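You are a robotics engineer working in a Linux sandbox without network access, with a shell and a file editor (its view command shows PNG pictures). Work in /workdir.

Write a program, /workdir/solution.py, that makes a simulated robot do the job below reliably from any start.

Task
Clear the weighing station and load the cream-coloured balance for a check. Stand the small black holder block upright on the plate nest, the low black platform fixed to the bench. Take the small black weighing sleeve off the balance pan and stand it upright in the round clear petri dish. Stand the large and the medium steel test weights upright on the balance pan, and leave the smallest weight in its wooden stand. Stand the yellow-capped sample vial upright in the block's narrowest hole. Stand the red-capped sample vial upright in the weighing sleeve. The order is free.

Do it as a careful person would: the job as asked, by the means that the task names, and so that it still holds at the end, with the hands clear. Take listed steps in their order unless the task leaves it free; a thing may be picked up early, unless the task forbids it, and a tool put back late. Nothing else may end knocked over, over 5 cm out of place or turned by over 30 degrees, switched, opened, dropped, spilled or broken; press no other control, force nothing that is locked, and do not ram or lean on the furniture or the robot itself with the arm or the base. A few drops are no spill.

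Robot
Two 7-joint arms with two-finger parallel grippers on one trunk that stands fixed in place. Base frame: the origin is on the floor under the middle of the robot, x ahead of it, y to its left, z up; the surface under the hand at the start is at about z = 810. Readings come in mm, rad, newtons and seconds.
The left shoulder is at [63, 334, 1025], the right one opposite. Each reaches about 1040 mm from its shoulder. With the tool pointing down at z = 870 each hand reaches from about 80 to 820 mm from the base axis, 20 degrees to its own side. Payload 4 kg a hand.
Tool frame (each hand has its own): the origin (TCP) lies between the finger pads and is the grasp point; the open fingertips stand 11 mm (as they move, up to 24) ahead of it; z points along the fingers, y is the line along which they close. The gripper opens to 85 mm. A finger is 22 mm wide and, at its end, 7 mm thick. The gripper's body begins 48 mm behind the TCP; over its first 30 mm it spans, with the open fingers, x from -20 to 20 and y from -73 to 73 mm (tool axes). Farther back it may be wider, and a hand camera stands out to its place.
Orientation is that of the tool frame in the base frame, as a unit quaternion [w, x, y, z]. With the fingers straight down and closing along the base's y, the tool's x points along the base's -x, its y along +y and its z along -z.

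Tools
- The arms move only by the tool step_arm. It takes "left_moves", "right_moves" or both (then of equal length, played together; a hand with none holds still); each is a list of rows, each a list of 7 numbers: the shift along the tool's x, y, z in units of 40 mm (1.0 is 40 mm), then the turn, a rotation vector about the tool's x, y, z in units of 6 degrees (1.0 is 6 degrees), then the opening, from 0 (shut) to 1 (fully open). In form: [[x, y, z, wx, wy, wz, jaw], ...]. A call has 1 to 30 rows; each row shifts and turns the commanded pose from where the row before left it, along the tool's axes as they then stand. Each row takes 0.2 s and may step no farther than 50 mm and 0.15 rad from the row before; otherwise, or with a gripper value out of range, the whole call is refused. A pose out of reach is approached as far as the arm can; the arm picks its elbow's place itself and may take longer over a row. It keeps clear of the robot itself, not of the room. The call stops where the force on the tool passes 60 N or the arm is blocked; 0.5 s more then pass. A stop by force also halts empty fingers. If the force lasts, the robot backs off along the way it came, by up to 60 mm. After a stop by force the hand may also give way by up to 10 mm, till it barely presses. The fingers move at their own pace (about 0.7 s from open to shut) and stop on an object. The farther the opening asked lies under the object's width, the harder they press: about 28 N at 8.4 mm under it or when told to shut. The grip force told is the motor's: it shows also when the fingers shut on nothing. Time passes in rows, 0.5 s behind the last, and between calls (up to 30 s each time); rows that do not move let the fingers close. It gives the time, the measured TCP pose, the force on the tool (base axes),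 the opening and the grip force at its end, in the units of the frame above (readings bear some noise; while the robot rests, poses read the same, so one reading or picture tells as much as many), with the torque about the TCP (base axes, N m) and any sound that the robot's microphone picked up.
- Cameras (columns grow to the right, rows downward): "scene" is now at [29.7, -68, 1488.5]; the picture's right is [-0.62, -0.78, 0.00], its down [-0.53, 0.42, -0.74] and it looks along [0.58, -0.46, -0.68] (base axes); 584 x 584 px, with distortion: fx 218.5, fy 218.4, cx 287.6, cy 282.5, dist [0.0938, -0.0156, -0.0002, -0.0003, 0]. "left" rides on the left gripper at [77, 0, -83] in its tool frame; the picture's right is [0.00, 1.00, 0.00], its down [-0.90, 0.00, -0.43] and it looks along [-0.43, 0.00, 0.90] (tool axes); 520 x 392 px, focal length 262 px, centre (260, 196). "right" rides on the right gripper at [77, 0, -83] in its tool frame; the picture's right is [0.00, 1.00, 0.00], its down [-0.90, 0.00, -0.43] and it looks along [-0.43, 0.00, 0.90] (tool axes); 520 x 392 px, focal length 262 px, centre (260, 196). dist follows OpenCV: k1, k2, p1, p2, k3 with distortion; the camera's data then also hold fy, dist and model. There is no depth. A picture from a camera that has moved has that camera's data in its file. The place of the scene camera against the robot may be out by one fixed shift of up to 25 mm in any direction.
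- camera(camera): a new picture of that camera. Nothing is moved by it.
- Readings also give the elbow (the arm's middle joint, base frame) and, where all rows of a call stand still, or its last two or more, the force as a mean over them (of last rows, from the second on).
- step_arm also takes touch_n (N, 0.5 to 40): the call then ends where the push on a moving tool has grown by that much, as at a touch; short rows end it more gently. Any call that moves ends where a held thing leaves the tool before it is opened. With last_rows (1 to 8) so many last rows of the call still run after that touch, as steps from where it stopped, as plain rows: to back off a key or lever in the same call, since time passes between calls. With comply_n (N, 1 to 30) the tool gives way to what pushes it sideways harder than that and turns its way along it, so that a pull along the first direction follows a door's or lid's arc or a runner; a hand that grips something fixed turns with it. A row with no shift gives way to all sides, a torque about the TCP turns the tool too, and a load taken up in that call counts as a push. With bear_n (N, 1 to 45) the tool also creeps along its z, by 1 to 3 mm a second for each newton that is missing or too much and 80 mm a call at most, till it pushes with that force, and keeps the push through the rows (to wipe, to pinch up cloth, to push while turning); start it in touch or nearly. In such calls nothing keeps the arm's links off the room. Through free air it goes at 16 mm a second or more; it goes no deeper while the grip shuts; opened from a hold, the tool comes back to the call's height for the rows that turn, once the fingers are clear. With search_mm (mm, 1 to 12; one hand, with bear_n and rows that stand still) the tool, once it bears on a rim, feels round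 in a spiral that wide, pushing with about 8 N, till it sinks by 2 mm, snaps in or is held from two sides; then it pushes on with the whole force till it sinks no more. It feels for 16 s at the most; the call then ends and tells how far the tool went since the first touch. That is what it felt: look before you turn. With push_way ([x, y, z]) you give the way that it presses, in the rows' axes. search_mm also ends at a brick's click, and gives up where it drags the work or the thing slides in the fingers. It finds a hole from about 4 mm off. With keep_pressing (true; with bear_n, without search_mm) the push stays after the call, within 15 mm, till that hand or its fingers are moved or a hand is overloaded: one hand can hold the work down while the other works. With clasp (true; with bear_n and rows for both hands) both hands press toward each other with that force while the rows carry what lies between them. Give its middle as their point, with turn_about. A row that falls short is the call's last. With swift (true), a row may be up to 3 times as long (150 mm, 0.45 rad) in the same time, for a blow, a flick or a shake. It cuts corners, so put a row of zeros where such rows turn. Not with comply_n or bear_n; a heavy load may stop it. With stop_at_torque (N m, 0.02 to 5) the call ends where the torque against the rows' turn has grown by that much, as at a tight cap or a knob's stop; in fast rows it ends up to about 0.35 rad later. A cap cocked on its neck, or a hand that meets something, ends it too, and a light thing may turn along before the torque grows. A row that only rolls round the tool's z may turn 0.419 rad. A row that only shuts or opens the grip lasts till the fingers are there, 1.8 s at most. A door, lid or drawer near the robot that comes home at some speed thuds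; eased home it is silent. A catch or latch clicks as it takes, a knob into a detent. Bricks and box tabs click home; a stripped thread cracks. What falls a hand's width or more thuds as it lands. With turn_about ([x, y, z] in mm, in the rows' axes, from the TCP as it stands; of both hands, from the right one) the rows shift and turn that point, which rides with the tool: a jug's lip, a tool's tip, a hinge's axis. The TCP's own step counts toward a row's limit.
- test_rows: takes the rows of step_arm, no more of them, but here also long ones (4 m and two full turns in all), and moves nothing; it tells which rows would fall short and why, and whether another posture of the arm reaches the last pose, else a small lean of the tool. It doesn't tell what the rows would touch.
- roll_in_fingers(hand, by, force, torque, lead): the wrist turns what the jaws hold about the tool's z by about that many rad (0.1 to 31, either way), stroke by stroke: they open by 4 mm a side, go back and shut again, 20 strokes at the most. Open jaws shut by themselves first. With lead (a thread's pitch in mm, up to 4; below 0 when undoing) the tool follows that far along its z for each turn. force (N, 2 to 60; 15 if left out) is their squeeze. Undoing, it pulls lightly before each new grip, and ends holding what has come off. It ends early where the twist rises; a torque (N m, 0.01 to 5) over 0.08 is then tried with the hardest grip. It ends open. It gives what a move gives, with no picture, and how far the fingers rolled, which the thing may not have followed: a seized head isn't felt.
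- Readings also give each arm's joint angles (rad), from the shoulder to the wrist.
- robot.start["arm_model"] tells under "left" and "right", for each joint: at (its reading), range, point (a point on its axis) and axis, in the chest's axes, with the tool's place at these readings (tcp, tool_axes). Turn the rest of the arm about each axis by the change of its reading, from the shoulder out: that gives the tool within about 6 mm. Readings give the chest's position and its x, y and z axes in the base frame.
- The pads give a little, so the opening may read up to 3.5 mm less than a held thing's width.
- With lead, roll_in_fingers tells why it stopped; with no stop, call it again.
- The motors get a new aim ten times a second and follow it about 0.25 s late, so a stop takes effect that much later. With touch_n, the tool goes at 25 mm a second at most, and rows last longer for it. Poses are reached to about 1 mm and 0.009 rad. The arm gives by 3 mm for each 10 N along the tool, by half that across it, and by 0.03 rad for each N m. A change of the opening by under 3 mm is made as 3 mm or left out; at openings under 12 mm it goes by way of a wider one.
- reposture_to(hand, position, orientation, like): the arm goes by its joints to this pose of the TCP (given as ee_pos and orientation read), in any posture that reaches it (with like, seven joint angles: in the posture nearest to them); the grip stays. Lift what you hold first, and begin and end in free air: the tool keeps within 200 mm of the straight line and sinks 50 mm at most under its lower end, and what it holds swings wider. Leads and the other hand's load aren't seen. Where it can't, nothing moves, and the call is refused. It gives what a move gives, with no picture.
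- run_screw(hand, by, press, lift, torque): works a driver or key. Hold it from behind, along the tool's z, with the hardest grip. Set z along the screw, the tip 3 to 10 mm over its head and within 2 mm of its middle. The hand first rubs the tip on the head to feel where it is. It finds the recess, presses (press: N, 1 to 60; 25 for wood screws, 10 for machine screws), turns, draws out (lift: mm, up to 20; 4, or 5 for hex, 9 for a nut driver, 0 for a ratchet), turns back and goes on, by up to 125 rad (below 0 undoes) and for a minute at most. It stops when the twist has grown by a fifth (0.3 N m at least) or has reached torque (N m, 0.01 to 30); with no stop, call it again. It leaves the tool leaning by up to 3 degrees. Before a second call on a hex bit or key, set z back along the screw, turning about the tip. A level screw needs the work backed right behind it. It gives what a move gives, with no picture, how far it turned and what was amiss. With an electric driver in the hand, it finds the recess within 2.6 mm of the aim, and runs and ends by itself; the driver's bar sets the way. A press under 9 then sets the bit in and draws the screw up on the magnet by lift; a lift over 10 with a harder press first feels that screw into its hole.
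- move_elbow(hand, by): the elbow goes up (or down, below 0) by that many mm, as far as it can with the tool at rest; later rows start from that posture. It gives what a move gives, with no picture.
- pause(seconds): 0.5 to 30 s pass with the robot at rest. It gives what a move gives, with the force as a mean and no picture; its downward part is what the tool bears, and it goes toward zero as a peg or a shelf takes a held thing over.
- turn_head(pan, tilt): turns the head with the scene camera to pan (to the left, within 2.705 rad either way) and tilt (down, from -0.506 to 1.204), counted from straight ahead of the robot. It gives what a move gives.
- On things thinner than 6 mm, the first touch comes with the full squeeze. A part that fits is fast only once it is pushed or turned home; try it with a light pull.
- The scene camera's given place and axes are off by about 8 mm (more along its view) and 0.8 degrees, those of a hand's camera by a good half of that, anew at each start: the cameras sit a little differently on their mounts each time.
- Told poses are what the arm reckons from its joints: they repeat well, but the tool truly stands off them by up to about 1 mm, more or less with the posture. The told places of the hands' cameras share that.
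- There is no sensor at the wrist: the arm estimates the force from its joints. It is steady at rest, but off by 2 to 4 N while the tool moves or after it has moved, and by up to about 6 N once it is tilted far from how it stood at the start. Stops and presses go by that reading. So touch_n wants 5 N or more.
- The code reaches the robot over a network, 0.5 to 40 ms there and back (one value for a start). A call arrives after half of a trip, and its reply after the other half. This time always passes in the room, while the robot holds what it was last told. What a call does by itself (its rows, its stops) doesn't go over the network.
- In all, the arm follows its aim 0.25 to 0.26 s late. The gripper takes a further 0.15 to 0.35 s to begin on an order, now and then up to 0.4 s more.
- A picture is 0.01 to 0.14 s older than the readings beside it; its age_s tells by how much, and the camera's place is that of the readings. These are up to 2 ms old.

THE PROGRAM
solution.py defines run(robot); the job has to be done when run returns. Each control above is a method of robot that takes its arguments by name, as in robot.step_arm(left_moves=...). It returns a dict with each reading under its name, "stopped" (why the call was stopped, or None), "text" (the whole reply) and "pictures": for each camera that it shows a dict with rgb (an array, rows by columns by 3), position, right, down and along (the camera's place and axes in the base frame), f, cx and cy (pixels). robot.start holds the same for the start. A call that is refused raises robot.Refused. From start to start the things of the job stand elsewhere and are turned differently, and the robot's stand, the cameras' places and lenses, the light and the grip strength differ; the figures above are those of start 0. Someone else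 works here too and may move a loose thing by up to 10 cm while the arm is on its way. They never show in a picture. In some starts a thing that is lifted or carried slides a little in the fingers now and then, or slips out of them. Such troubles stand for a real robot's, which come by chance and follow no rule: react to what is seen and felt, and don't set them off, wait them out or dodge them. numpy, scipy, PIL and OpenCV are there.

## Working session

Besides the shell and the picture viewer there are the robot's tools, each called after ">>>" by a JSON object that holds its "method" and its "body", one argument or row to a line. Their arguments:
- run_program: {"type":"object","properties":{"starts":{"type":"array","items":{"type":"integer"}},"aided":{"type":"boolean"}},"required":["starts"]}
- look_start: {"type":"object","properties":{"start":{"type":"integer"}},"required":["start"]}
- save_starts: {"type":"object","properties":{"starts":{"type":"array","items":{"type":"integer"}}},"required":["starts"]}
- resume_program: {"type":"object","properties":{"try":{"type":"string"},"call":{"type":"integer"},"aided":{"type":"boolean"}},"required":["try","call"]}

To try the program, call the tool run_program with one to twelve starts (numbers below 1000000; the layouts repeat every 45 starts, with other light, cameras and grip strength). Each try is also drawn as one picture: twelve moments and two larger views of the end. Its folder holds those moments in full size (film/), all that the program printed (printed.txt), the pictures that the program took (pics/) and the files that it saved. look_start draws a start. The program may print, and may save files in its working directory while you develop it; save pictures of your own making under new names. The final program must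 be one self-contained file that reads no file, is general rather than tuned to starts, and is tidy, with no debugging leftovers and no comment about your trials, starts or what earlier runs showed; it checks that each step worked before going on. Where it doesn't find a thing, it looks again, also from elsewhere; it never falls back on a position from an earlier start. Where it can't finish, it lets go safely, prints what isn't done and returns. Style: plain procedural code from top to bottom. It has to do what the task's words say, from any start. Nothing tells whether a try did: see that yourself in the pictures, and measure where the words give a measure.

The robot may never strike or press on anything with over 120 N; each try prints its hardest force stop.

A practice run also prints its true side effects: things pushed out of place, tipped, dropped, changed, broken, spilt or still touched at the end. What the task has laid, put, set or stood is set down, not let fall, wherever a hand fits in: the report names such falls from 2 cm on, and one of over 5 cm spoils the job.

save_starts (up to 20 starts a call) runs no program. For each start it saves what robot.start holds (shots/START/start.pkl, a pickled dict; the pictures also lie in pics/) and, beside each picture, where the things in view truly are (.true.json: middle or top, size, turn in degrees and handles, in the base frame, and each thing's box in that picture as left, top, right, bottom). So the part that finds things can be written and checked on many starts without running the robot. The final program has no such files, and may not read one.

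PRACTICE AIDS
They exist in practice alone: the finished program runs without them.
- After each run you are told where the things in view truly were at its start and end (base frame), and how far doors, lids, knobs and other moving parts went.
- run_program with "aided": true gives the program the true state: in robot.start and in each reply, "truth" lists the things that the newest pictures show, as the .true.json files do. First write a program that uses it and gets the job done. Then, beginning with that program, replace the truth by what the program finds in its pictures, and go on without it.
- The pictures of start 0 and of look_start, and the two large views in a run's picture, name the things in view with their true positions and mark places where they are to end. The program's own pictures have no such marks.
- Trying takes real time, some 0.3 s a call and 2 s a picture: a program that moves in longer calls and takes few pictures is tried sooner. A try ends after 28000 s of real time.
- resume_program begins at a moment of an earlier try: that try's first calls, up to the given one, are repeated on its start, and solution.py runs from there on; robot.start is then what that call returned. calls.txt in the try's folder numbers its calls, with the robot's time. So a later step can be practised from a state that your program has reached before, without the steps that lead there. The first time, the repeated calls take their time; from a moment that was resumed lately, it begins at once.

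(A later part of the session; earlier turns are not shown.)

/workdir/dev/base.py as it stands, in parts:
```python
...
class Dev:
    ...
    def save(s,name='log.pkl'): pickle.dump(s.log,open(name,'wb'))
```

>>> {"method": "run_program", "body": {
  "starts": [90001,90005,90009,90013,90016,90020,90024,90027,90031,90034,90038,90042]
}}

```text
start 90001: the program ran to its end; ended at 520 s after 313 calls; force stops 0; side effects: none; picture: runs/044_start90001/film.png
truly, at the start (base frame, mm): vial holder block middle [791.0, 100.0, 836.0], turned 8.0 degrees; plate nest top [786.0, -226.0, 839.0], turned 45.0 degrees; weighing sleeve top [696.0, 325.0, 871.0], turned -129.0 degrees; petri dish top [911.0, -163.0, 814.0], turned 33.0 degrees; hundred gram test weight middle [418.0, -69.0, 829.0], turned 144.0 degrees; weighing pan top [668.0, 310.0, 868.0], turned 45.0 degrees; fifty gram test weight middle [554.0, 46.0, 825.0], turned -16.0 degrees; sample vial middle [822.0, -278.0, 833.0], turned -4.0 degrees; holder block narrow hole top [777.0, 111.0, 835.0], turned 8.0 degrees; sample vial middle [485.0, -18.0, 833.0], turned -13.0 degrees; vial cap middle [436.0, 163.0, 946.0], turned -8.0 degrees; vial cap middle [451.0, 177.0, 946.0], turned -13.0 degrees; vial cap middle [422.0, 149.0, 946.0], turned -150.0 degrees; vial cap middle [465.0, 192.0, 946.0], turned -44.0 degrees; vial cap middle [408.0, 135.0, 946.0], turned 15.0 degrees; vial cap middle [478.0, 206.0, 946.0], turned -69.0 degrees
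truly, at the end (base frame, mm): vial holder block middle [788.0, -226.0, 865.0], turned 49.0 degrees; plate nest top [786.0, -226.0, 839.0], turned 45.0 degrees; weighing sleeve top [909.0, -163.0, 817.0], turned -145.0 degrees; petri dish top [911.0, -163.0, 814.0], turned 33.0 degrees; hundred gram test weight middle [688.0, 317.0, 887.0], turned -129.0 degrees; weighing pan top [668.0, 310.0, 867.0], turned 45.0 degrees; fifty gram test weight middle [648.0, 306.0, 882.0], turned -29.0 degrees; sample vial middle [769.0, -226.0, 887.0], turned -9.0 degrees; holder block narrow hole top [769.0, -226.0, 864.0], turned 49.0 degrees; sample vial middle [909.0, -163.0, 840.0], turned 12.0 degrees; barrier belt middle [145.0, 784.0, 929.0], its own corners [[-156.0, 1075.0, 905.0], [447.0, 492.0, 905.0], [447.0, 492.0, 955.0], [-156.0, 1075.0, 955.0]], 8% lying open; barrier belt middle [366.0, 1052.0, 929.0], its own corners [[84.0, 1323.0, 905.0], [648.0, 781.0, 905.0], [648.0, 781.0, 955.0], [84.0, 1323.0, 955.0]], 8% lying open; mains switch middle [442.0, -684.0, 862.0], turned to 90.0 degrees (shut 0.0, open 90.0)
truly, parts that move: balance power key slides from 0 (shut) to 2 (open) mm: -0 at the start, -0 to -0 on the way, -0 at the end; rear clamp jaw slides from -1 (shut) to 3 (open) mm: -1.1 at the start, -1.1 to -1.1 on the way, -1.1 at the end; front clamp jaw slides from -1 (shut) to 3 (open) mm: -1.1 at the start, -1.1 to -1.1 on the way, -1.1 at the end; emergency stop slides from 0 (shut) to 6 (open) mm: 0 at the start, 0 to 0 on the way, 0 at the end; clamp valve turns from 0 (shut) to 90 (open) degrees: 0 at the start, 0 to 0 on the way, 0 at the end; shaker run key slides from 0 (shut) to 2 (open) mm: -0 at the start, -0 to -0 on the way, -0 at the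 end; air pump switch turns from 0 (shut) to 90 (open) degrees: 0 at the start, 0 to 0 on the way, 0 at the end; shaker heat dial turns from -60 (shut) to 60 (open) degrees: -60 at the start, -60 to -60 on the way, -60 at the end
Everything is in its place.

start 90005: the program ran to its end; ended at 718 s after 409 calls; force stops 0; side effects: none; picture: runs/044_start90005/film.png
truly, at the start (base frame, mm): vial holder block middle [886.0, 135.0, 836.0], turned 63.0 degrees; plate nest top [822.0, -261.0, 839.0], turned 45.0 degrees; weighing sleeve top [709.0, 295.0, 871.0], turned -173.0 degrees; petri dish top [913.0, -5.0, 814.0], turned 144.0 degrees; hundred gram test weight middle [507.0, 5.0, 829.0], turned -157.0 degrees; weighing pan top [704.0, 275.0, 868.0], turned 45.0 degrees; fifty gram test weight middle [611.0, 13.0, 825.0], turned -85.0 degrees; sample vial middle [958.0, -330.0, 833.0], turned -178.0 degrees; holder block narrow hole top [868.0, 130.0, 835.0], turned 63.0 degrees; sample vial middle [428.0, -65.0, 833.0], turned -112.0 degrees; vial cap middle [514.0, 170.0, 946.0], turned -69.0 degrees; vial cap middle [500.0, 156.0, 946.0], turned -44.0 degrees; vial cap middle [528.0, 156.0, 946.0], turned -91.0 degrees; vial cap middle [486.0, 142.0, 946.0], turned -13.0 degrees; glass vial middle [514.0, 170.0, 926.0], turned -69.0 degrees; vial cap middle [542.0, 142.0, 946.0], turned -120.0 degrees
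truly, at the end (base frame, mm): vial holder block middle [823.0, -259.0, 865.0], turned 45.0 degrees; plate nest top [822.0, -261.0, 839.0], turned 45.0 degrees; weighing sleeve top [912.0, -4.0, 817.0], turned 170.0 degrees; petri dish top [913.0, -5.0, 814.0], turned 144.0 degrees; hundred gram test weight middle [710.0, 298.0, 887.0], turned 140.0 degrees; weighing pan top [704.0, 275.0, 867.0], turned 45.0 degrees; fifty gram test weight middle [683.0, 270.0, 882.0], turned -54.0 degrees; sample vial middle [805.0, -258.0, 887.0], turned -126.0 degrees; holder block narrow hole top [805.0, -258.0, 864.0], turned 45.0 degrees; sample vial middle [911.0, -4.0, 840.0], turned -156.0 degrees; barrier belt middle [181.0, 748.0, 929.0], its own corners [[-121.0, 1040.0, 905.0], [482.0, 457.0, 905.0], [482.0, 457.0, 955.0], [-121.0, 1040.0, 955.0]], 8% lying open; barrier belt middle [401.0, 1016.0, 929.0], its own corners [[120.0, 1288.0, 905.0], [683.0, 745.0, 905.0], [683.0, 745.0, 955.0], [120.0, 1288.0, 955.0]], 8% lying open
truly, parts that move: rear clamp jaw slides from -1 (shut) to 3 (open) mm: -1.1 at the start, -1.1 to -1.1 on the way, -1.1 at the end; front clamp jaw slides from -1 (shut) to 3 (open) mm: -1.1 at the start, -1.1 to -1.1 on the way, -1.1 at the end; shaker run key slides from 0 (shut) to 2 (open) mm: -0 at the start, -0 to -0 on the way, -0 at the end; emergency stop slides from 0 (shut) to 6 (open) mm: 0 at the start, 0 to 0 on the way, 0 at the end; shaker heat dial turns from -60 (shut) to 60 (open) degrees: -60 at the start, -60 to -60 on the way, -60 at the end; shaker speed dial turns from -60 (shut) to 60 (open) degrees: -60 at the start, -60 to -60 on the way, -60 at the end; air pump switch turns from 0 (shut) to 90 (open) degrees: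 0 at the start, 0 to 0 on the way, 0 at the end; mains switch turns from 0 (shut) to 90 (open) degrees: 90 at the start, 90 to 90 on the way, 90 at the end
Everything is in its place.

start 90009: the program ran to its end; ended at 493 s after 304 calls; force stops 0; side effects: none; picture: runs/044_start90009/film.png
truly, at the start (base frame, mm): vial holder block middle [634.0, -365.0, 836.0], turned -158.0 degrees; plate nest top [446.0, -716.0, 839.0], turned 0.0 degrees; weighing sleeve top [713.0, -253.0, 871.0], turned -26.0 degrees; petri dish top [505.0, -810.0, 814.0], turned 131.0 degrees; hundred gram test weight middle [336.0, -522.0, 829.0], turned -106.0 degrees; weighing pan top [742.0, -253.0, 868.0], turned 0.0 degrees; fifty gram test weight middle [506.0, -350.0, 825.0], turned -131.0 degrees; sample vial middle [709.0, -644.0, 833.0], turned -15.0 degrees; holder block narrow hole top [651.0, -373.0, 835.0], turned -158.0 degrees; sample vial middle [332.0, -449.0, 833.0], turned 110.0 degrees; vial cap middle [454.0, -193.0, 946.0], turned 165.0 degrees; vial cap middle [434.0, -193.0, 946.0], turned -30.0 degrees; vial cap middle [474.0, -193.0, 946.0], turned -53.0 degrees; vial cap middle [494.0, -193.0, 946.0], turned -58.0 degrees; vial cap middle [514.0, -193.0, 946.0], turned -89.0 degrees; vial cap middle [434.0, -213.0, 946.0], turned -11.0 degrees
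truly, at the end (base frame, mm): vial holder block middle [449.0, -715.0, 865.0], turned 135.0 degrees; plate nest top [446.0, -716.0, 839.0], turned 0.0 degrees; weighing sleeve top [505.0, -810.0, 817.0], turned -82.0 degrees; petri dish top [505.0, -810.0, 814.0], turned 131.0 degrees; hundred gram test weight middle [725.0, -240.0, 887.0], turned -57.0 degrees; weighing pan top [742.0, -253.0, 867.0], turned 0.0 degrees; fifty gram test weight middle [763.0, -262.0, 882.0], turned -117.0 degrees; sample vial middle [448.0, -732.0, 887.0], turned -55.0 degrees; holder block narrow hole top [449.0, -733.0, 864.0], turned 135.0 degrees; sample vial middle [504.0, -810.0, 840.0], turned 166.0 degrees; emergency stop middle [135.0, -719.0, 899.0], slid to 0.0 (shut 0.0, open 6.0); clamp valve middle [132.0, -795.0, 862.0], turned to 0.0 degrees (shut 0.0, open 90.0); air pump switch middle [72.0, -795.0, 862.0], turned to 0.0 degrees (shut 0.0, open 90.0); sample vial middle [240.0, -915.0, 836.0], turned -12.0 degrees; shaker heat dial middle [7.0, -796.0, 862.0], turned to -60.0 degrees (shut -60.0, open 60.0); shaker run key middle [6.0, -717.0, 876.0], slid to -0.0 (shut 0.0, open 2.0)
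truly, parts that move: rear clamp jaw slides from -1 (shut) to 3 (open) mm: -1.1 at the start, -1.1 to -1.1 on the way, -1.1 at the end; front clamp jaw slides from -1 (shut) to 3 (open) mm: -1.1 at the start, -1.1 to -1.1 on the way, -1.1 at the end; emergency stop slides from 0 (shut) to 6 (open) mm: 0 at the start, 0 to 0 on the way, 0 at the end; clamp valve turns from 0 (shut) to 90 (open) degrees: 0 at the start, 0 to 0 on the way, 0 at the end; air pump switch turns from 0 (shut) to 90 (open) degrees: 0 at the start, 0 to 0 on the way, 0 at the end; shaker heat dial turns from -60 (shut) to 60 (open) degrees: -60 at the start, -60 to -60 on the way, -60 at the end; shaker run key slides from 0 (shut) to 2 (open) mm: -0 at the start, -0 to -0 on the way, -0 at the end; balance calibrate key slides from 0 (shut) to 2 (open) mm: -0 at the start, -0 to -0 on the way, -0 at the end
Everything is in its place.

start 90013: the program ran to its end; ended at 560 s after 331 calls; force stops 0; side effects: none; picture: runs/044_start90013/film.png
truly, at the start (base frame, mm): vial holder block middle [602.0, -668.0, 836.0], turned 57.0 degrees; plate nest top [396.0, -766.0, 839.0], turned 0.0 degrees; weighing sleeve top [709.0, -302.0, 871.0], turned -147.0 degrees; petri dish top [685.0, -802.0, 814.0], turned -70.0 degrees; hundred gram test weight middle [281.0, -656.0, 829.0], turned 101.0 degrees; weighing pan top [692.0, -303.0, 868.0], turned 0.0 degrees; fifty gram test weight middle [310.0, -229.0, 825.0], turned -134.0 degrees; sample vial middle [455.0, -357.0, 833.0], turned -2.0 degrees; glass vial middle [387.0, -649.0, 962.0], turned 30.0 degrees; rear clamp jaw middle [387.0, -627.0, 925.0], slid to -1.1 (shut -1.0, open 3.0); vial cap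 middle [404.0, -303.0, 946.0], turned 52.0 degrees; vial cap middle [424.0, -303.0, 946.0], turned 152.0 degrees; vial cap middle [384.0, -283.0, 946.0], turned 145.0 degrees; vial cap middle [444.0, -303.0, 946.0], turned -162.0 degrees; vial cap middle [404.0, -283.0, 946.0], turned -90.0 degrees; glass vial middle [404.0, -303.0, 926.0], turned 52.0 degrees
truly, at the end (base frame, mm): vial holder block middle [398.0, -766.0, 865.0], turned 39.0 degrees; plate nest top [396.0, -766.0, 839.0], turned 0.0 degrees; weighing sleeve top [686.0, -802.0, 817.0], turned 123.0 degrees; petri dish top [685.0, -802.0, 814.0], turned -70.0 degrees; hundred gram test weight middle [711.0, -291.0, 887.0], turned 160.0 degrees; weighing pan top [692.0, -303.0, 867.0], turned 0.0 degrees; fifty gram test weight middle [675.0, -292.0, 882.0], turned -63.0 degrees; sample vial middle [381.0, -764.0, 887.0], turned 104.0 degrees; holder block narrow hole top [380.0, -764.0, 864.0], turned 39.0 degrees; emergency stop middle [85.0, -769.0, 899.0], slid to 0.0 (shut 0.0, open 6.0); glass vial middle [387.0, -649.0, 962.0], turned 30.0 degrees; clamp valve middle [82.0, -845.0, 862.0], turned to 0.0 degrees (shut 0.0, open 90.0); front clamp jaw middle [387.0, -670.0, 925.0], slid to -1.1 (shut -1.0, open 3.0); air pump switch middle [22.0, -845.0, 862.0], turned to 0.0 degrees (shut 0.0, open 90.0); rear clamp jaw middle [387.0, -627.0, 925.0], slid to -1.1 (shut -1.0, open 3.0); sample vial middle [190.0, -965.0, 836.0], turned -12.0 degrees
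truly, parts that move: rear clamp jaw slides from -1 (shut) to 3 (open) mm: -1.1 at the start, -1.1 to -1.1 on the way, -1.1 at the end; front clamp jaw slides from -1 (shut) to 3 (open) mm: -1.1 at the start, -1.1 to -1.1 on the way, -1.1 at the end; emergency stop slides from 0 (shut) to 6 (open) mm: 0 at the start, 0 to 0 on the way, 0 at the end; clamp valve turns from 0 (shut) to 90 (open) degrees: 0 at the start, 0 to 0 on the way, 0 at the end; air pump switch turns from 0 (shut) to 90 (open) degrees: 0 at the start, 0 to 0 on the way, 0 at the end; shaker run key slides from 0 (shut) to 2 (open) mm: -0 at the start, -0 to -0 on the way, -0 at the end; balance calibrate key slides from 0 (shut) to 2 (open) mm: -0 at the start, -0 to -0 on the way, -0 at the end; balance tare key slides from 0 (shut) to 2 (open) mm: -0 at the start, -0 to -0 on the way, -0 at the end
Everything is in its place.

start 90016: the program ran to its end; ended at 529 s after 323 calls; force stops 0; side effects: none; picture: runs/044_start90016/film.png
truly, at the start (base frame, mm): vial holder block middle [510.0, 749.0, 836.0], turned 168.0 degrees; plate nest top [765.0, 397.0, 839.0], turned 90.0 degrees; weighing sleeve top [296.0, 715.0, 871.0], turned -42.0 degrees; petri dish top [761.0, 753.0, 814.0], turned -84.0 degrees; hundred gram test weight middle [545.0, 251.0, 829.0], turned 48.0 degrees; weighing pan top [303.0, 692.0, 868.0], turned 90.0 degrees; fifty gram test weight middle [382.0, 459.0, 825.0], turned 127.0 degrees; sample vial middle [608.0, 337.0, 833.0], turned 26.0 degrees; holder block narrow hole top [519.0, 733.0, 835.0], turned 168.0 degrees; sample vial middle [332.0, 341.0, 833.0], turned -19.0 degrees; vial cap middle [303.0, 484.0, 946.0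], turned -161.0 degrees; vial cap middle [303.0, 464.0, 946.0], turned -76.0 degrees; vial cap middle [303.0, 444.0, 946.0], turned -72.0 degrees; vial cap middle [283.0, 484.0, 946.0], turned -75.0 degrees; vial cap middle [303.0, 424.0, 946.0], turned -118.0 degrees; vial cap middle [263.0, 484.0, 946.0], turned -46.0 degrees
truly, at the end (base frame, mm): vial holder block middle [766.0, 395.0, 865.0], turned 125.0 degrees; plate nest top [765.0, 397.0, 839.0], turned 90.0 degrees; weighing sleeve top [760.0, 752.0, 817.0], turned -93.0 degrees; petri dish top [761.0, 753.0, 814.0], turned -84.0 degrees; hundred gram test weight middle [291.0, 708.0, 887.0], turned 148.0 degrees; weighing pan top [303.0, 692.0, 867.0], turned 90.0 degrees; fifty gram test weight middle [308.0, 676.0, 882.0], turned 59.0 degrees; sample vial middle [762.0, 376.0, 887.0], turned 0.0 degrees; holder block narrow hole top [762.0, 377.0, 864.0], turned 125.0 degrees; balance tare key middle [300.0, 815.0, 1065.0], slid to -0.0 (shut 0.0, open 2.0); balance calibrate key middle [345.0, 815.0, 1065.0], slid to -0.0 (shut 0.0, open 2.0); balance cable middle [391.0, 870.0, 954.0]; vial cap middle [243.0, 484.0, 946.0], turned -24.0 degrees; vial cap middle [263.0, 484.0, 946.0], turned -46.0 degrees; vial cap middle [283.0, 484.0, 946.0], turned -75.0 degrees; vial cap middle [303.0, 484.0, 946.0], turned -161.0 degrees
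truly, parts that move: balance calibrate key slides from 0 (shut) to 2 (open) mm: -0 at the start, -0 to -0 on the way, -0 at the end; balance tare key slides from 0 (shut) to 2 (open) mm: -0 at the start, -0 to -0 on the way, -0 at the end; balance power key slides from 0 (shut) to 2 (open) mm: -0 at the start, -0 to -0 on the way, -0 at the end; front clamp jaw slides from -1 (shut) to 3 (open) mm: -1.1 at the start, -1.1 to -1.1 on the way, -1.1 at the end; rear clamp jaw slides from -1 (shut) to 3 (open) mm: -1.1 at the start, -1.1 to -1.1 on the way, -1.1 at the end; emergency stop slides from 0 (shut) to 6 (open) mm: 0 at the start, 0 to 0 on the way, 0 at the end; shaker heat dial turns from -60 (shut) to 60 (open) degrees: -60 at the start, -60 to -60 on the way, -60 at the end; air pump switch turns from 0 (shut) to 90 (open) degrees: 0 at the start, 0 to 0 on the way, 0 at the end
Everything is in its place.

start 90020: the program ran to its end; ended at 659 s after 409 calls; force stops 0; side effects: none; picture: runs/044_start90020/film.png
truly, at the start (base frame, mm): vial holder block middle [501.0, -593.0, 836.0], turned -95.0 degrees; plate nest top [446.0, -716.0, 839.0], turned 0.0 degrees; weighing sleeve top [767.0, -234.0, 871.0], turned 155.0 degrees; petri dish top [648.0, -808.0, 814.0], turned 26.0 degrees; hundred gram test weight middle [580.0, -494.0, 829.0], turned 162.0 degrees; weighing pan top [742.0, -253.0, 868.0], turned 0.0 degrees; fifty gram test weight middle [492.0, -300.0, 825.0], turned 127.0 degrees; sample vial middle [662.0, -718.0, 833.0], turned 59.0 degrees; holder block narrow hole top [516.0, -582.0, 835.0], turned -95.0 degrees; sample vial middle [446.0, -315.0, 833.0], turned 16.0 degrees; vial cap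 middle [534.0, -193.0, 946.0], turned -114.0 degrees; vial cap middle [514.0, -193.0, 946.0], turned -89.0 degrees; vial cap middle [494.0, -193.0, 946.0], turned -58.0 degrees; vial cap middle [474.0, -193.0, 946.0], turned -53.0 degrees; glass vial middle [534.0, -193.0, 926.0], turned -114.0 degrees; vial cap middle [534.0, -213.0, 946.0], turned -136.0 degrees
truly, at the end (base frame, mm): vial holder block middle [449.0, -716.0, 865.0], turned -135.0 degrees; plate nest top [446.0, -716.0, 839.0], turned 0.0 degrees; weighing sleeve top [648.0, -809.0, 817.0], turned 110.0 degrees; petri dish top [648.0, -808.0, 814.0], turned 26.0 degrees; hundred gram test weight middle [761.0, -261.0, 887.0], turned -73.0 degrees; weighing pan top [742.0, -253.0, 867.0], turned 0.0 degrees; fifty gram test weight middle [724.0, -261.0, 882.0], turned 105.0 degrees; sample vial middle [467.0, -716.0, 887.0], turned 88.0 degrees; holder block narrow hole top [467.0, -716.0, 864.0], turned -135.0 degrees; sample vial middle [647.0, -808.0, 840.0], turned -85.0 degrees; emergency stop middle [135.0, -719.0, 899.0], slid to 0.0 (shut 0.0, open 6.0); clamp valve middle [132.0, -795.0, 862.0], turned to 0.0 degrees (shut 0.0, open 90.0); air pump switch middle [72.0, -795.0, 862.0], turned to 0.0 degrees (shut 0.0, open 90.0); sample vial middle [240.0, -915.0, 836.0], turned -12.0 degrees; shaker heat dial middle [7.0, -796.0, 862.0], turned to -60.0 degrees (shut -60.0, open 60.0); shaker run key middle [6.0, -717.0, 876.0], slid to -0.0 (shut 0.0, open 2.0)
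truly, parts that move: rear clamp jaw slides from -1 (shut) to 3 (open) mm: -1.1 at the start, -1.1 to -1.1 on the way, -1.1 at the end; front clamp jaw slides from -1 (shut) to 3 (open) mm: -1.1 at the start, -1.1 to -1.1 on the way, -1.1 at the end; clamp valve turns from 0 (shut) to 90 (open) degrees: 0 at the start, 0 to 0 on the way, 0 at the end; air pump switch turns from 0 (shut) to 90 (open) degrees: 0 at the start, 0 to 0 on the way, 0 at the end; shaker heat dial turns from -60 (shut) to 60 (open) degrees: -60 at the start, -60 to -60 on the way, -60 at the end; shaker run key slides from 0 (shut) to 2 (open) mm: -0 at the start, -0 to -0 on the way, -0 at the end; emergency stop slides from 0 (shut) to 6 (open) mm: 0 at the start, 0 to 0 on the way, 0 at the end; balance calibrate key slides from 0 (shut) to 2 (open) mm: -0 at the start, -0 to -0 on the way, -0 at the end
Everything is in its place.

start 90024: the program ran to its end; ended at 540 s after 320 calls; force stops 0; side effects: none; picture: runs/044_start90024/film.png
truly, at the start (base frame, mm): vial holder block middle [446.0, -311.0, 836.0], turned 107.0 degrees; plate nest top [396.0, -716.0, 839.0], turned 0.0 degrees; weighing sleeve top [721.0, -246.0, 871.0], turned 108.0 degrees; petri dish top [551.0, -632.0, 814.0], turned -143.0 degrees; hundred gram test weight middle [300.0, -494.0, 829.0], turned 116.0 degrees; weighing pan top [692.0, -253.0, 868.0], turned 0.0 degrees; fifty gram test weight middle [256.0, -266.0, 825.0], turned -29.0 degrees; sample vial middle [519.0, -928.0, 833.0], turned -132.0 degrees; holder block narrow hole top [437.0, -327.0, 835.0], turned 107.0 degrees; sample vial middle [452.0, -367.0, 833.0], turned 113.0 degrees; vial cap middle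 [464.0, -193.0, 946.0], turned -89.0 degrees; vial cap middle [444.0, -193.0, 946.0], turned -58.0 degrees; vial cap middle [484.0, -193.0, 946.0], turned -114.0 degrees; vial cap middle [424.0, -193.0, 946.0], turned -53.0 degrees; vial cap middle [404.0, -193.0, 946.0], turned 165.0 degrees; vial cap middle [384.0, -193.0, 946.0], turned -30.0 degrees
truly, at the end (base frame, mm): vial holder block middle [399.0, -713.0, 865.0], turned 132.0 degrees; plate nest top [396.0, -716.0, 839.0], turned 0.0 degrees; weighing sleeve top [553.0, -631.0, 817.0], turned 60.0 degrees; petri dish top [551.0, -632.0, 814.0], turned -143.0 degrees; hundred gram test weight middle [715.0, -262.0, 887.0], turned 178.0 degrees; weighing pan top [692.0, -253.0, 867.0], turned 0.0 degrees; fifty gram test weight middle [677.0, -242.0, 882.0], turned 51.0 degrees; sample vial middle [398.0, -732.0, 887.0], turned -170.0 degrees; holder block narrow hole top [397.0, -731.0, 864.0], turned 132.0 degrees; sample vial middle [552.0, -631.0, 840.0], turned 166.0 degrees; emergency stop middle [85.0, -719.0, 899.0], slid to 0.0 (shut 0.0, open 6.0); clamp valve middle [82.0, -795.0, 862.0], turned to 0.0 degrees (shut 0.0, open 90.0); glass vial middle [387.0, -599.0, 962.0], turned 30.0 degrees; air pump switch middle [22.0, -795.0, 862.0], turned to 0.0 degrees (shut 0.0, open 90.0); sample vial middle [190.0, -915.0, 836.0], turned -12.0 degrees; sample vial middle [230.0, -915.0, 836.0], turned 19.0 degrees
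truly, parts that move: front clamp jaw slides from -1 (shut) to 3 (open) mm: -1.1 at the start, -1.1 to -1.1 on the way, -1.1 at the end; rear clamp jaw slides from -1 (shut) to 3 (open) mm: -1.1 at the start, -1.1 to -1.1 on the way, -1.1 at the end; emergency stop slides from 0 (shut) to 6 (open) mm: 0 at the start, 0 to 0 on the way, 0 at the end; clamp valve turns from 0 (shut) to 90 (open) degrees: 0 at the start, 0 to 0 on the way, 0 at the end; air pump switch turns from 0 (shut) to 90 (open) degrees: 0 at the start, 0 to 0 on the way, 0 at the end; balance calibrate key slides from 0 (shut) to 2 (open) mm: -0 at the start, -0 to -0 on the way, -0 at the end; balance tare key slides from 0 (shut) to 2 (open) mm: -0 at the start, -0 to -0 on the way, -0 at the end; balance power key slides from 0 (shut) to 2 (open) mm: -0 at the start, -0 to -0 on the way, -0 at the end
Everything is in its place.

start 90027: the program ran to its end; ended at 756 s after 429 calls; force stops 0; side effects: none; picture: runs/044_start90027/film.png
truly, at the start (base frame, mm): vial holder block middle [797.0, 204.0, 836.0], turned 85.0 degrees; plate nest top [786.0, -226.0, 839.0], turned 45.0 degrees; weighing sleeve top [644.0, 297.0, 871.0], turned 91.0 degrees; petri dish top [877.0, 13.0, 814.0], turned -153.0 degrees; hundred gram test weight middle [453.0, -25.0, 829.0], turned 104.0 degrees; weighing pan top [668.0, 310.0, 868.0], turned 45.0 degrees; fifty gram test weight middle [399.0, -45.0, 825.0], turned -176.0 degrees; sample vial middle [974.0, 54.0, 833.0], turned -121.0 degrees; holder block narrow hole top [782.0, 193.0, 835.0], turned 85.0 degrees; sample vial middle [588.0, -208.0, 833.0], turned -65.0 degrees; vial cap middle [451.0, 177.0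, 946.0], turned -13.0 degrees; vial cap middle [436.0, 163.0, 946.0], turned -8.0 degrees; vial cap middle [465.0, 192.0, 946.0], turned -44.0 degrees; vial cap middle [422.0, 149.0, 946.0], turned -150.0 degrees; vial cap middle [478.0, 206.0, 946.0], turned -69.0 degrees; vial cap middle [408.0, 135.0, 946.0], turned 15.0 degrees
truly, at the end (base frame, mm): vial holder block middle [786.0, -225.0, 865.0], turned 49.0 degrees; plate nest top [786.0, -226.0, 839.0], turned 45.0 degrees; weighing sleeve top [877.0, 13.0, 817.0], turned 85.0 degrees; petri dish top [877.0, 13.0, 814.0], turned -153.0 degrees; hundred gram test weight middle [688.0, 317.0, 887.0], turned 85.0 degrees; weighing pan top [668.0, 310.0, 867.0], turned 45.0 degrees; fifty gram test weight middle [648.0, 306.0, 882.0], turned -111.0 degrees; sample vial middle [767.0, -225.0, 887.0], turned 165.0 degrees; holder block narrow hole top [768.0, -225.0, 864.0], turned 49.0 degrees; sample vial middle [876.0, 13.0, 840.0], turned -101.0 degrees; barrier belt middle [145.0, 784.0, 929.0], its own corners [[-156.0, 1076.0, 905.0], [447.0, 492.0, 905.0], [447.0, 492.0, 955.0], [-156.0, 1076.0, 955.0]], 8% lying open; barrier belt middle [366.0, 1052.0, 929.0], its own corners [[84.0, 1323.0, 905.0], [648.0, 781.0, 905.0], [648.0, 781.0, 955.0], [84.0, 1323.0, 955.0]], 8% lying open; mains switch middle [442.0, -684.0, 862.0], turned to 90.0 degrees (shut 0.0, open 90.0)
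truly, parts that move: emergency stop slides from 0 (shut) to 6 (open) mm: 0 at the start, 0 to 0 on the way, 0 at the end; clamp valve turns from 0 (shut) to 90 (open) degrees: 0 at the start, 0 to 0 on the way, 0 at the end; shaker run key slides from 0 (shut) to 2 (open) mm: -0 at the start, -0 to -0 on the way, -0 at the end; front clamp jaw slides from -1 (shut) to 3 (open) mm: -1.1 at the start, -1.1 to -1.1 on the way, -1.1 at the end; air pump switch turns from 0 (shut) to 90 (open) degrees: 0 at the start, 0 to 0 on the way, 0 at the end; rear clamp jaw slides from -1 (shut) to 3 (open) mm: -1.1 at the start, -1.1 to -1.1 on the way, -1.1 at the end; mains switch turns from 0 (shut) to 90 (open) degrees: 90 at the start, 90 to 90 on the way, 90 at the end; shaker speed dial turns from -60 (shut) to 60 (open) degrees: -60 at the start, -60 to -60 on the way, -60 at the end
Everything is in its place.

start 90031: the program ran to its end; ended at 621 s after 359 calls; force stops 0; side effects: none; picture: runs/044_start90031/film.png
truly, at the start (base frame, mm): vial holder block middle [900.0, 100.0, 836.0], turned -172.0 degrees; plate nest top [786.0, -226.0, 839.0], turned 45.0 degrees; weighing sleeve top [666.0, 286.0, 871.0], turned 121.0 degrees; petri dish top [827.0, -105.0, 814.0], turned 92.0 degrees; hundred gram test weight middle [656.0, -240.0, 829.0], turned -59.0 degrees; weighing pan top [668.0, 310.0, 868.0], turned 45.0 degrees; fifty gram test weight middle [469.0, -100.0, 825.0], turned 88.0 degrees; sample vial middle [962.0, -31.0, 833.0], turned 60.0 degrees; holder block narrow hole top [914.0, 88.0, 835.0], turned -172.0 degrees; sample vial middle [448.0, -49.0, 833.0], turned 134.0 degrees; vial cap middle [478.0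, 206.0, 946.0], turned -69.0 degrees; vial cap middle [465.0, 192.0, 946.0], turned -44.0 degrees; vial cap middle [493.0, 191.0, 946.0], turned -91.0 degrees; vial cap middle [451.0, 177.0, 946.0], turned -13.0 degrees; vial cap middle [507.0, 178.0, 946.0], turned -120.0 degrees; glass vial middle [478.0, 206.0, 926.0], turned -69.0 degrees
truly, at the end (base frame, mm): vial holder block middle [786.0, -223.0, 865.0], turned -114.0 degrees; plate nest top [786.0, -226.0, 839.0], turned 45.0 degrees; weighing sleeve top [829.0, -105.0, 817.0], turned 73.0 degrees; petri dish top [827.0, -105.0, 814.0], turned 92.0 degrees; hundred gram test weight middle [663.0, 294.0, 887.0], turned -70.0 degrees; weighing pan top [668.0, 310.0, 867.0], turned 45.0 degrees; fifty gram test weight middle [688.0, 316.0, 882.0], turned 163.0 degrees; sample vial middle [803.0, -217.0, 887.0], turned 91.0 degrees; holder block narrow hole top [803.0, -217.0, 864.0], turned -114.0 degrees; sample vial middle [828.0, -105.0, 840.0], turned 45.0 degrees; barrier belt middle [145.0, 784.0, 929.0], its own corners [[-156.0, 1075.0, 905.0], [447.0, 492.0, 905.0], [447.0, 492.0, 955.0], [-156.0, 1075.0, 955.0]], 8% lying open; barrier belt middle [366.0, 1052.0, 929.0], its own corners [[84.0, 1323.0, 905.0], [648.0, 781.0, 905.0], [648.0, 781.0, 955.0], [84.0, 1323.0, 955.0]], 8% lying open; mains switch middle [442.0, -684.0, 862.0], turned to 90.0 degrees (shut 0.0, open 90.0)
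truly, parts that move: rear clamp jaw slides from -1 (shut) to 3 (open) mm: -1.1 at the start, -1.1 to -1.1 on the way, -1.1 at the end; front clamp jaw slides from -1 (shut) to 3 (open) mm: -1.1 at the start, -1.1 to -1.1 on the way, -1.1 at the end; shaker run key slides from 0 (shut) to 2 (open) mm: -0 at the start, -0 to -0 on the way, -0 at the end; emergency stop slides from 0 (shut) to 6 (open) mm: 0 at the start, 0 to 0 on the way, 0 at the end; shaker heat dial turns from -60 (shut) to 60 (open) degrees: -60 at the start, -60 to -60 on the way, -60 at the end; air pump switch turns from 0 (shut) to 90 (open) degrees: 0 at the start, 0 to 0 on the way, 0 at the end; shaker speed dial turns from -60 (shut) to 60 (open) degrees: -60 at the start, -60 to -60 on the way, -60 at the end; mains switch turns from 0 (shut) to 90 (open) degrees: 90 at the start, 90 to 90 on the way, 90 at the end
Everything is in its place.

start 90034: the program ran to its end; ended at 512 s after 311 calls; force stops 0; side effects: none; picture: runs/044_start90034/film.png
truly, at the start (base frame, mm): vial holder block middle [705.0, 1.0, 836.0], turned 177.0 degrees; plate nest top [786.0, -296.0, 839.0], turned 45.0 degrees; weighing sleeve top [663.0, 220.0, 871.0], turned 37.0 degrees; petri dish top [906.0, -57.0, 814.0], turned 121.0 degrees; hundred gram test weight middle [579.0, -32.0, 829.0], turned 146.0 degrees; weighing pan top [668.0, 240.0, 868.0], turned 45.0 degrees; fifty gram test weight middle [504.0, -91.0, 825.0], turned 134.0 degrees; sample vial middle [960.0, -155.0, 833.0], turned 159.0 degrees; holder block narrow hole top [717.0, -14.0, 835.0], turned 177.0 degrees; sample vial middle [699.0, 78.0, 833.0], turned -41.0 degrees; vial cap middle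 [465.0, 121.0, 946.0], turned -44.0 degrees; vial cap middle [478.0, 135.0, 946.0], turned -69.0 degrees; vial cap middle [451.0, 107.0, 946.0], turned -13.0 degrees; vial cap middle [436.0, 92.0, 946.0], turned -8.0 degrees; vial cap middle [493.0, 121.0, 946.0], turned -91.0 degrees; vial cap middle [422.0, 78.0, 946.0], turned -150.0 degrees
truly, at the end (base frame, mm): vial holder block middle [787.0, -295.0, 865.0], turned 172.0 degrees; plate nest top [786.0, -296.0, 839.0], turned 45.0 degrees; weighing sleeve top [906.0, -57.0, 817.0], turned 36.0 degrees; petri dish top [907.0, -57.0, 814.0], turned 121.0 degrees; hundred gram test weight middle [692.0, 249.0, 887.0], turned 163.0 degrees; weighing pan top [668.0, 240.0, 867.0], turned 45.0 degrees; fifty gram test weight middle [653.0, 237.0, 882.0], turned 179.0 degrees; sample vial middle [797.0, -310.0, 887.0], turned -170.0 degrees; holder block narrow hole top [798.0, -310.0, 864.0], turned 172.0 degrees; sample vial middle [906.0, -57.0, 840.0], turned -106.0 degrees; barrier belt middle [145.0, 713.0, 929.0], its own corners [[-156.0, 1005.0, 905.0], [447.0, 421.0, 905.0], [447.0, 421.0, 955.0], [-156.0, 1005.0, 955.0]], 8% lying open; barrier belt middle [366.0, 981.0, 929.0], its own corners [[84.0, 1252.0, 905.0], [648.0, 710.0, 905.0], [648.0, 710.0, 955.0], [84.0, 1252.0, 955.0]], 8% lying open; mains switch middle [442.0, -755.0, 862.0], turned to 90.0 degrees (shut 0.0, open 90.0)
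truly, parts that move: rear clamp jaw slides from -1 (shut) to 3 (open) mm: -1.1 at the start, -1.1 to -1.1 on the way, -1.1 at the end; emergency stop slides from 0 (shut) to 6 (open) mm: 0 at the start, 0 to 0 on the way, 0 at the end; shaker run key slides from 0 (shut) to 2 (open) mm: -0 at the start, -0 to -0 on the way, -0 at the end; air pump switch turns from 0 (shut) to 90 (open) degrees: 0 at the start, 0 to 0 on the way, 0 at the end; shaker heat dial turns from -60 (shut) to 60 (open) degrees: -60 at the start, -60 to -60 on the way, -60 at the end; clamp valve turns from 0 (shut) to 90 (open) degrees: 0 at the start, 0 to 0 on the way, 0 at the end; mains switch turns from 0 (shut) to 90 (open) degrees: 90 at the start, 90 to 90 on the way, 90 at the end; shaker speed dial turns from -60 (shut) to 60 (open) degrees: -60 at the start, -60 to -60 on the way, -60 at the end
Everything is in its place.

start 90038: the program ran to its end; ended at 555 s after 325 calls; force stops 0; side effects: none; picture: runs/044_start90038/film.png
truly, at the start (base frame, mm): vial holder block middle [611.0, 763.0, 836.0], turned -135.0 degrees; plate nest top [765.0, 397.0, 839.0], turned 90.0 degrees; weighing sleeve top [323.0, 714.0, 871.0], turned -35.0 degrees; petri dish top [865.0, 513.0, 814.0], turned 118.0 degrees; hundred gram test weight middle [307.0, 251.0, 829.0], turned 142.0 degrees; weighing pan top [303.0, 692.0, 868.0], turned 90.0 degrees; fifty gram test weight middle [550.0, 293.0, 825.0], turned -168.0 degrees; sample vial middle [861.0, 612.0, 833.0], turned -103.0 degrees; holder block narrow hole top [629.0, 762.0, 835.0], turned -135.0 degrees; sample vial middle [381.0, 426.0, 833.0], turned 0.0 degrees; vial cap middle [303.0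, 484.0, 946.0], turned -161.0 degrees; vial cap middle [303.0, 464.0, 946.0], turned -76.0 degrees; vial cap middle [303.0, 444.0, 946.0], turned -72.0 degrees; vial cap middle [303.0, 424.0, 946.0], turned -118.0 degrees; vial cap middle [283.0, 484.0, 946.0], turned -75.0 degrees; vial cap middle [303.0, 404.0, 946.0], turned 142.0 degrees
truly, at the end (base frame, mm): vial holder block middle [767.0, 396.0, 865.0], turned -145.0 degrees; plate nest top [765.0, 397.0, 839.0], turned 90.0 degrees; weighing sleeve top [866.0, 514.0, 817.0], turned -139.0 degrees; petri dish top [865.0, 513.0, 814.0], turned 118.0 degrees; hundred gram test weight middle [313.0, 673.0, 887.0], turned 123.0 degrees; weighing pan top [303.0, 692.0, 867.0], turned 90.0 degrees; fifty gram test weight middle [291.0, 711.0, 882.0], turned 25.0 degrees; holder block narrow hole top [785.0, 392.0, 864.0], turned -145.0 degrees; balance cable middle [392.0, 870.0, 954.0]; vial cap middle [243.0, 484.0, 946.0], turned -24.0 degrees; vial cap middle [263.0, 484.0, 946.0], turned -46.0 degrees; vial cap middle [283.0, 484.0, 946.0], turned -75.0 degrees; vial cap middle [303.0, 484.0, 946.0], turned -161.0 degrees; vial cap middle [243.0, 464.0, 946.0], turned 1.0 degrees; vial cap middle [303.0, 464.0, 946.0], turned -76.0 degrees
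truly, parts that move: rear clamp jaw slides from -1 (shut) to 3 (open) mm: -1.1 at the start, -1.1 to -1.1 on the way, -1.1 at the end; front clamp jaw slides from -1 (shut) to 3 (open) mm: -1.1 at the start, -1.1 to -1.1 on the way, -1.1 at the end; emergency stop slides from 0 (shut) to 6 (open) mm: 0 at the start, 0 to 0 on the way, 0 at the end; balance power key slides from 0 (shut) to 2 (open) mm: -0 at the start, -0 to -0 on the way, -0 at the end; balance tare key slides from 0 (shut) to 2 (open) mm: -0 at the start, -0 to -0 on the way, -0 at the end; balance calibrate key slides from 0 (shut) to 2 (open) mm: -0 at the start, -0 to -0 on the way, -0 at the end; shaker run key slides from 0 (shut) to 2 (open) mm: -0 at the start, -0 to -0 on the way, -0 at the end; shaker heat dial turns from -60 (shut) to 60 (open) degrees: -60 at the start, -60 to -60 on the way, -60 at the end
Everything is in its place.

start 90042: the program ran to its end; ended at 782 s after 434 calls; force stops 0; side effects: none; picture: runs/044_start90042/film.png
truly, at the start (base frame, mm): vial holder block middle [671.0, 162.0, 836.0], turned 50.0 degrees; plate nest top [786.0, -226.0, 839.0], turned 45.0 degrees; weighing sleeve top [676.0, 327.0, 871.0], turned 117.0 degrees; hundred gram test weight middle [416.0, 35.0, 829.0], turned 47.0 degrees; weighing pan top [668.0, 310.0, 868.0], turned 45.0 degrees; fifty gram test weight middle [348.0, 11.0, 825.0], turned 71.0 degrees; sample vial middle [1030.0, -14.0, 833.0], turned 104.0 degrees; holder block narrow hole top [653.0, 161.0, 835.0], turned 50.0 degrees; vial cap middle [436.0, 163.0, 946.0], turned -8.0 degrees; vial cap middle [451.0, 177.0, 946.0], turned -13.0 degrees; vial cap middle [422.0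, 149.0, 946.0], turned -150.0 degrees; vial cap middle [465.0, 192.0, 946.0], turned -44.0 degrees; vial cap middle [408.0, 135.0, 946.0], turned 15.0 degrees; vial cap middle [478.0, 206.0, 946.0], turned -69.0 degrees; vial cap middle [422.0, 121.0, 946.0], turned 34.0 degrees; vial cap middle [493.0, 191.0, 946.0], turned -91.0 degrees
truly, at the end (base frame, mm): vial holder block middle [786.0, -223.0, 865.0], turned 49.0 degrees; plate nest top [786.0, -226.0, 839.0], turned 45.0 degrees; weighing sleeve top [974.0, -167.0, 817.0], turned 64.0 degrees; petri dish top [974.0, -164.0, 814.0], turned -7.0 degrees; hundred gram test weight middle [650.0, 306.0, 887.0], turned 51.0 degrees; weighing pan top [668.0, 310.0, 867.0], turned 45.0 degrees; fifty gram test weight middle [690.0, 318.0, 882.0], turned 61.0 degrees; sample vial middle [768.0, -224.0, 887.0], turned 92.0 degrees; holder block narrow hole top [768.0, -224.0, 864.0], turned 49.0 degrees; sample vial middle [974.0, -167.0, 840.0], turned -109.0 degrees; barrier belt middle [145.0, 784.0, 929.0], its own corners [[-156.0, 1076.0, 905.0], [447.0, 492.0, 905.0], [447.0, 492.0, 955.0], [-156.0, 1076.0, 955.0]], 8% lying open; barrier belt middle [366.0, 1052.0, 929.0], its own corners [[84.0, 1323.0, 905.0], [648.0, 781.0, 905.0], [648.0, 781.0, 955.0], [84.0, 1323.0, 955.0]], 8% lying open; mains switch middle [442.0, -684.0, 862.0], turned to 90.0 degrees (shut 0.0, open 90.0)
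truly, parts that move: emergency stop slides from 0 (shut) to 6 (open) mm: 0 at the start, 0 to 0 on the way, 0 at the end; clamp valve turns from 0 (shut) to 90 (open) degrees: 0 at the start, 0 to 0 on the way, 0 at the end; front clamp jaw slides from -1 (shut) to 3 (open) mm: -1.1 at the start, -1.1 to -1.1 on the way, -1.1 at the end; shaker run key slides from 0 (shut) to 2 (open) mm: -0 at the start, -0 to -0 on the way, -0 at the end; rear clamp jaw slides from -1 (shut) to 3 (open) mm: -1.1 at the start, -1.1 to -1.1 on the way, -1.1 at the end; air pump switch turns from 0 (shut) to 90 (open) degrees: 0 at the start, 0 to 0 on the way, 0 at the end; mains switch turns from 0 (shut) to 90 (open) degrees: 90 at the start, 90 to 90 on the way, 90 at the end; shaker speed dial turns from -60 (shut) to 60 (open) degrees: -60 at the start, -60 to -60 on the way, -60 at the end
Everything is in its place.
```

```bash
cd /workdir; cat dev/show.py; for s in 90013 90016 90038; do python3 dev/show.py runs/044_start$s "[-6,-4,-2]" 3; cp /tmp/m.png /tmp/m_$s.png; done; python3 -c "
from PIL import Image
ims=[Image.open(f'/tmp/m_{s}.png') for s in (90013,90016,90038)]
o=Image.new('RGB',(ims[0].width,sum(i.height for i in ims)))
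y=0
for i in ims: o.paste(i,(0,y)); y+=i.height
o.save('/tmp/m.png')"
```

```text
import sys; sys.path.insert(0,'/workdir/dev')
from data import *; from mont import mont
d=sys.argv[1]; idx=eval(sys.argv[2]); cols=int(sys.argv[3]); sc=float(sys.argv[4]) if len(sys.argv)>4 else 1
files=sorted((f for f in glob.glob(d+'/pics/*.png') if not os.path.basename(f).startswith('000_')),key=lambda f:int(os.path.basename(f).split('_')[0]))
mont([(255*(cv2.imread(files[i])[:,:,::-1]/255.)**.8).astype(np.uint8) for i in idx],cols,'/tmp/m.png',sc,list(idx))
```

View /tmp/m.png

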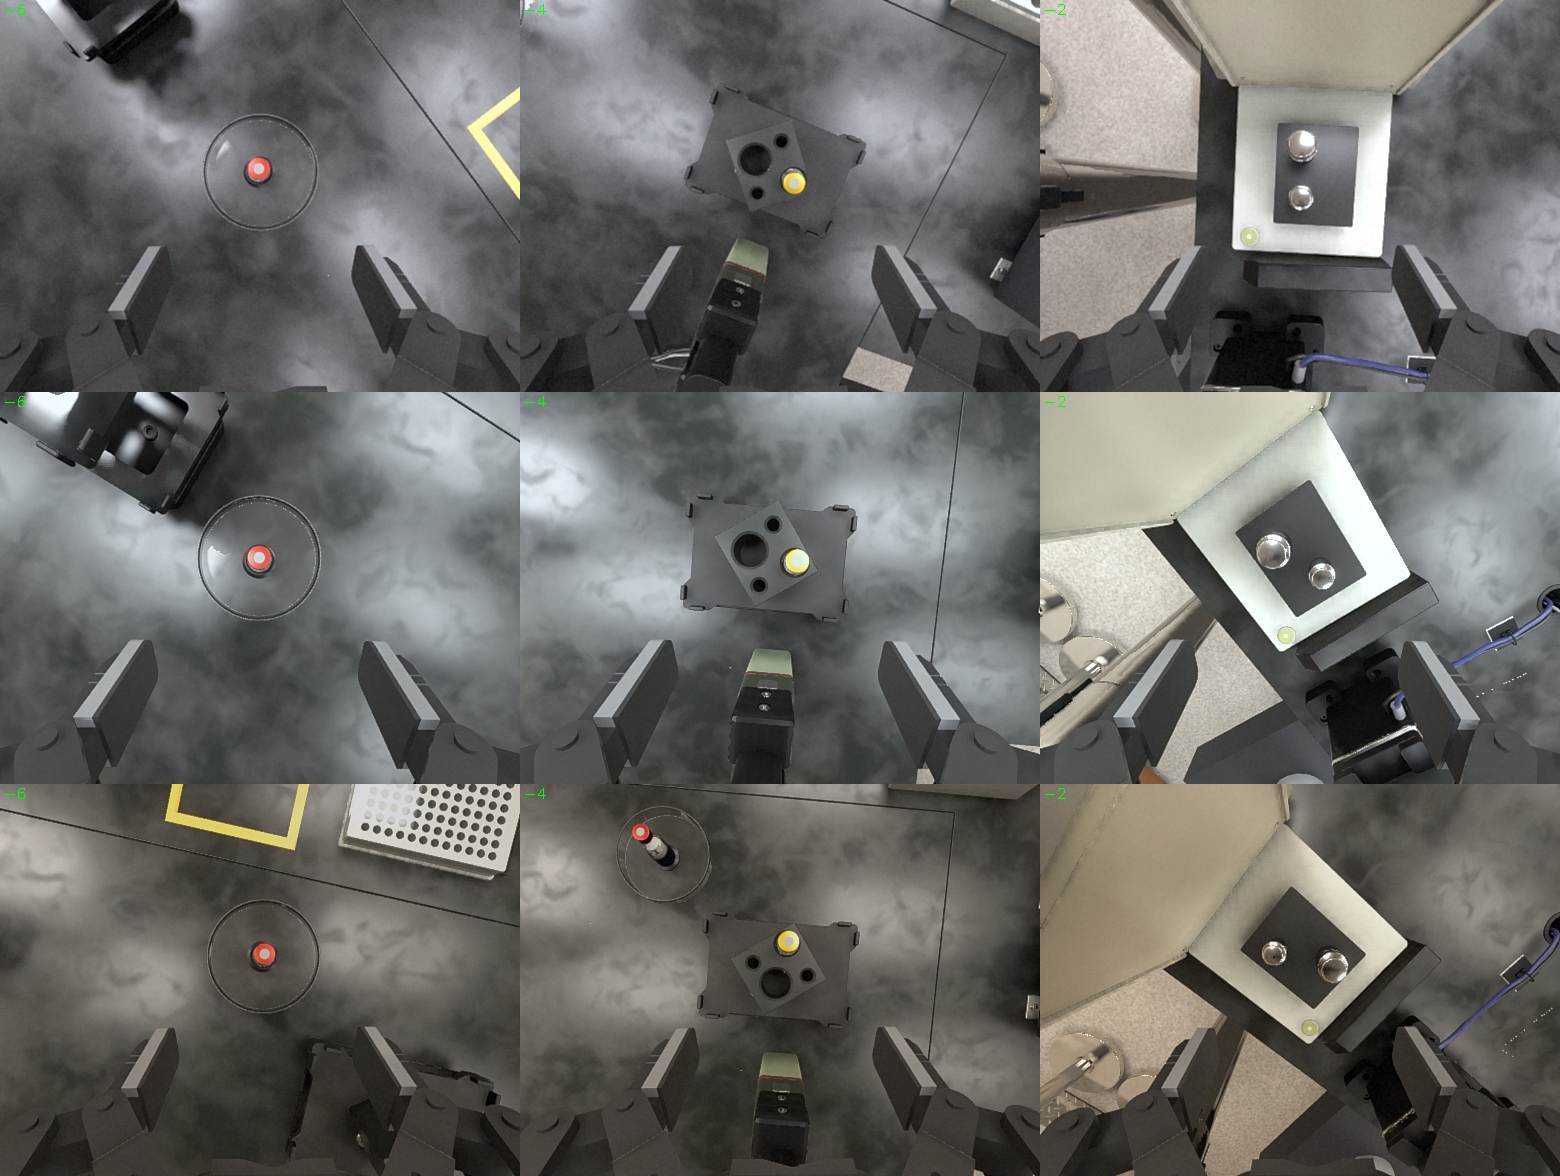

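```bash
cd /workdir; head -5 runs/044_start90027/calls.txt | cut -c1-300; for d in runs/044_*; do echo $d $(grep -c . $d/calls.txt) $(grep -oiE 'stopped[^;]{0,60}' $d/calls.txt | sed -E 's/[0-9.]+/N/g' | sort | uniq -c | tr '\n' ';'); done; ls runs/044_start90027
```

```text
1 5.6 s step_arm
2 6.6 s pause
3 6.6 s camera
4 9.0 s step_arm
5 12.1 s step_arm
runs/044_start90001 313
runs/044_start90005 409
runs/044_start90009 304
runs/044_start90013 331
runs/044_start90016 323
runs/044_start90020 409
runs/044_start90024 320
runs/044_start90027 429
runs/044_start90031 359
runs/044_start90034 311
runs/044_start90038 325
runs/044_start90042 434
calls.txt
film
film.png
pics
printed.txt
solution.py
```

```bash
cd /workdir; for s in 90005 90020 90027 90031 90042; do ls runs/044_start$s/pics/*.png | wc -l; done; python3 dev/show.py runs/044_start90042 "list(range(-48,-6))" 7 0.5; cp /tmp/m.png /tmp/a.png;  python3 dev/show.py runs/044_start90027 "list(range(-48,-6))" 7 0.5; cp /tmp/m.png /tmp/b.png
```

```text
64
77
68
63
67
```

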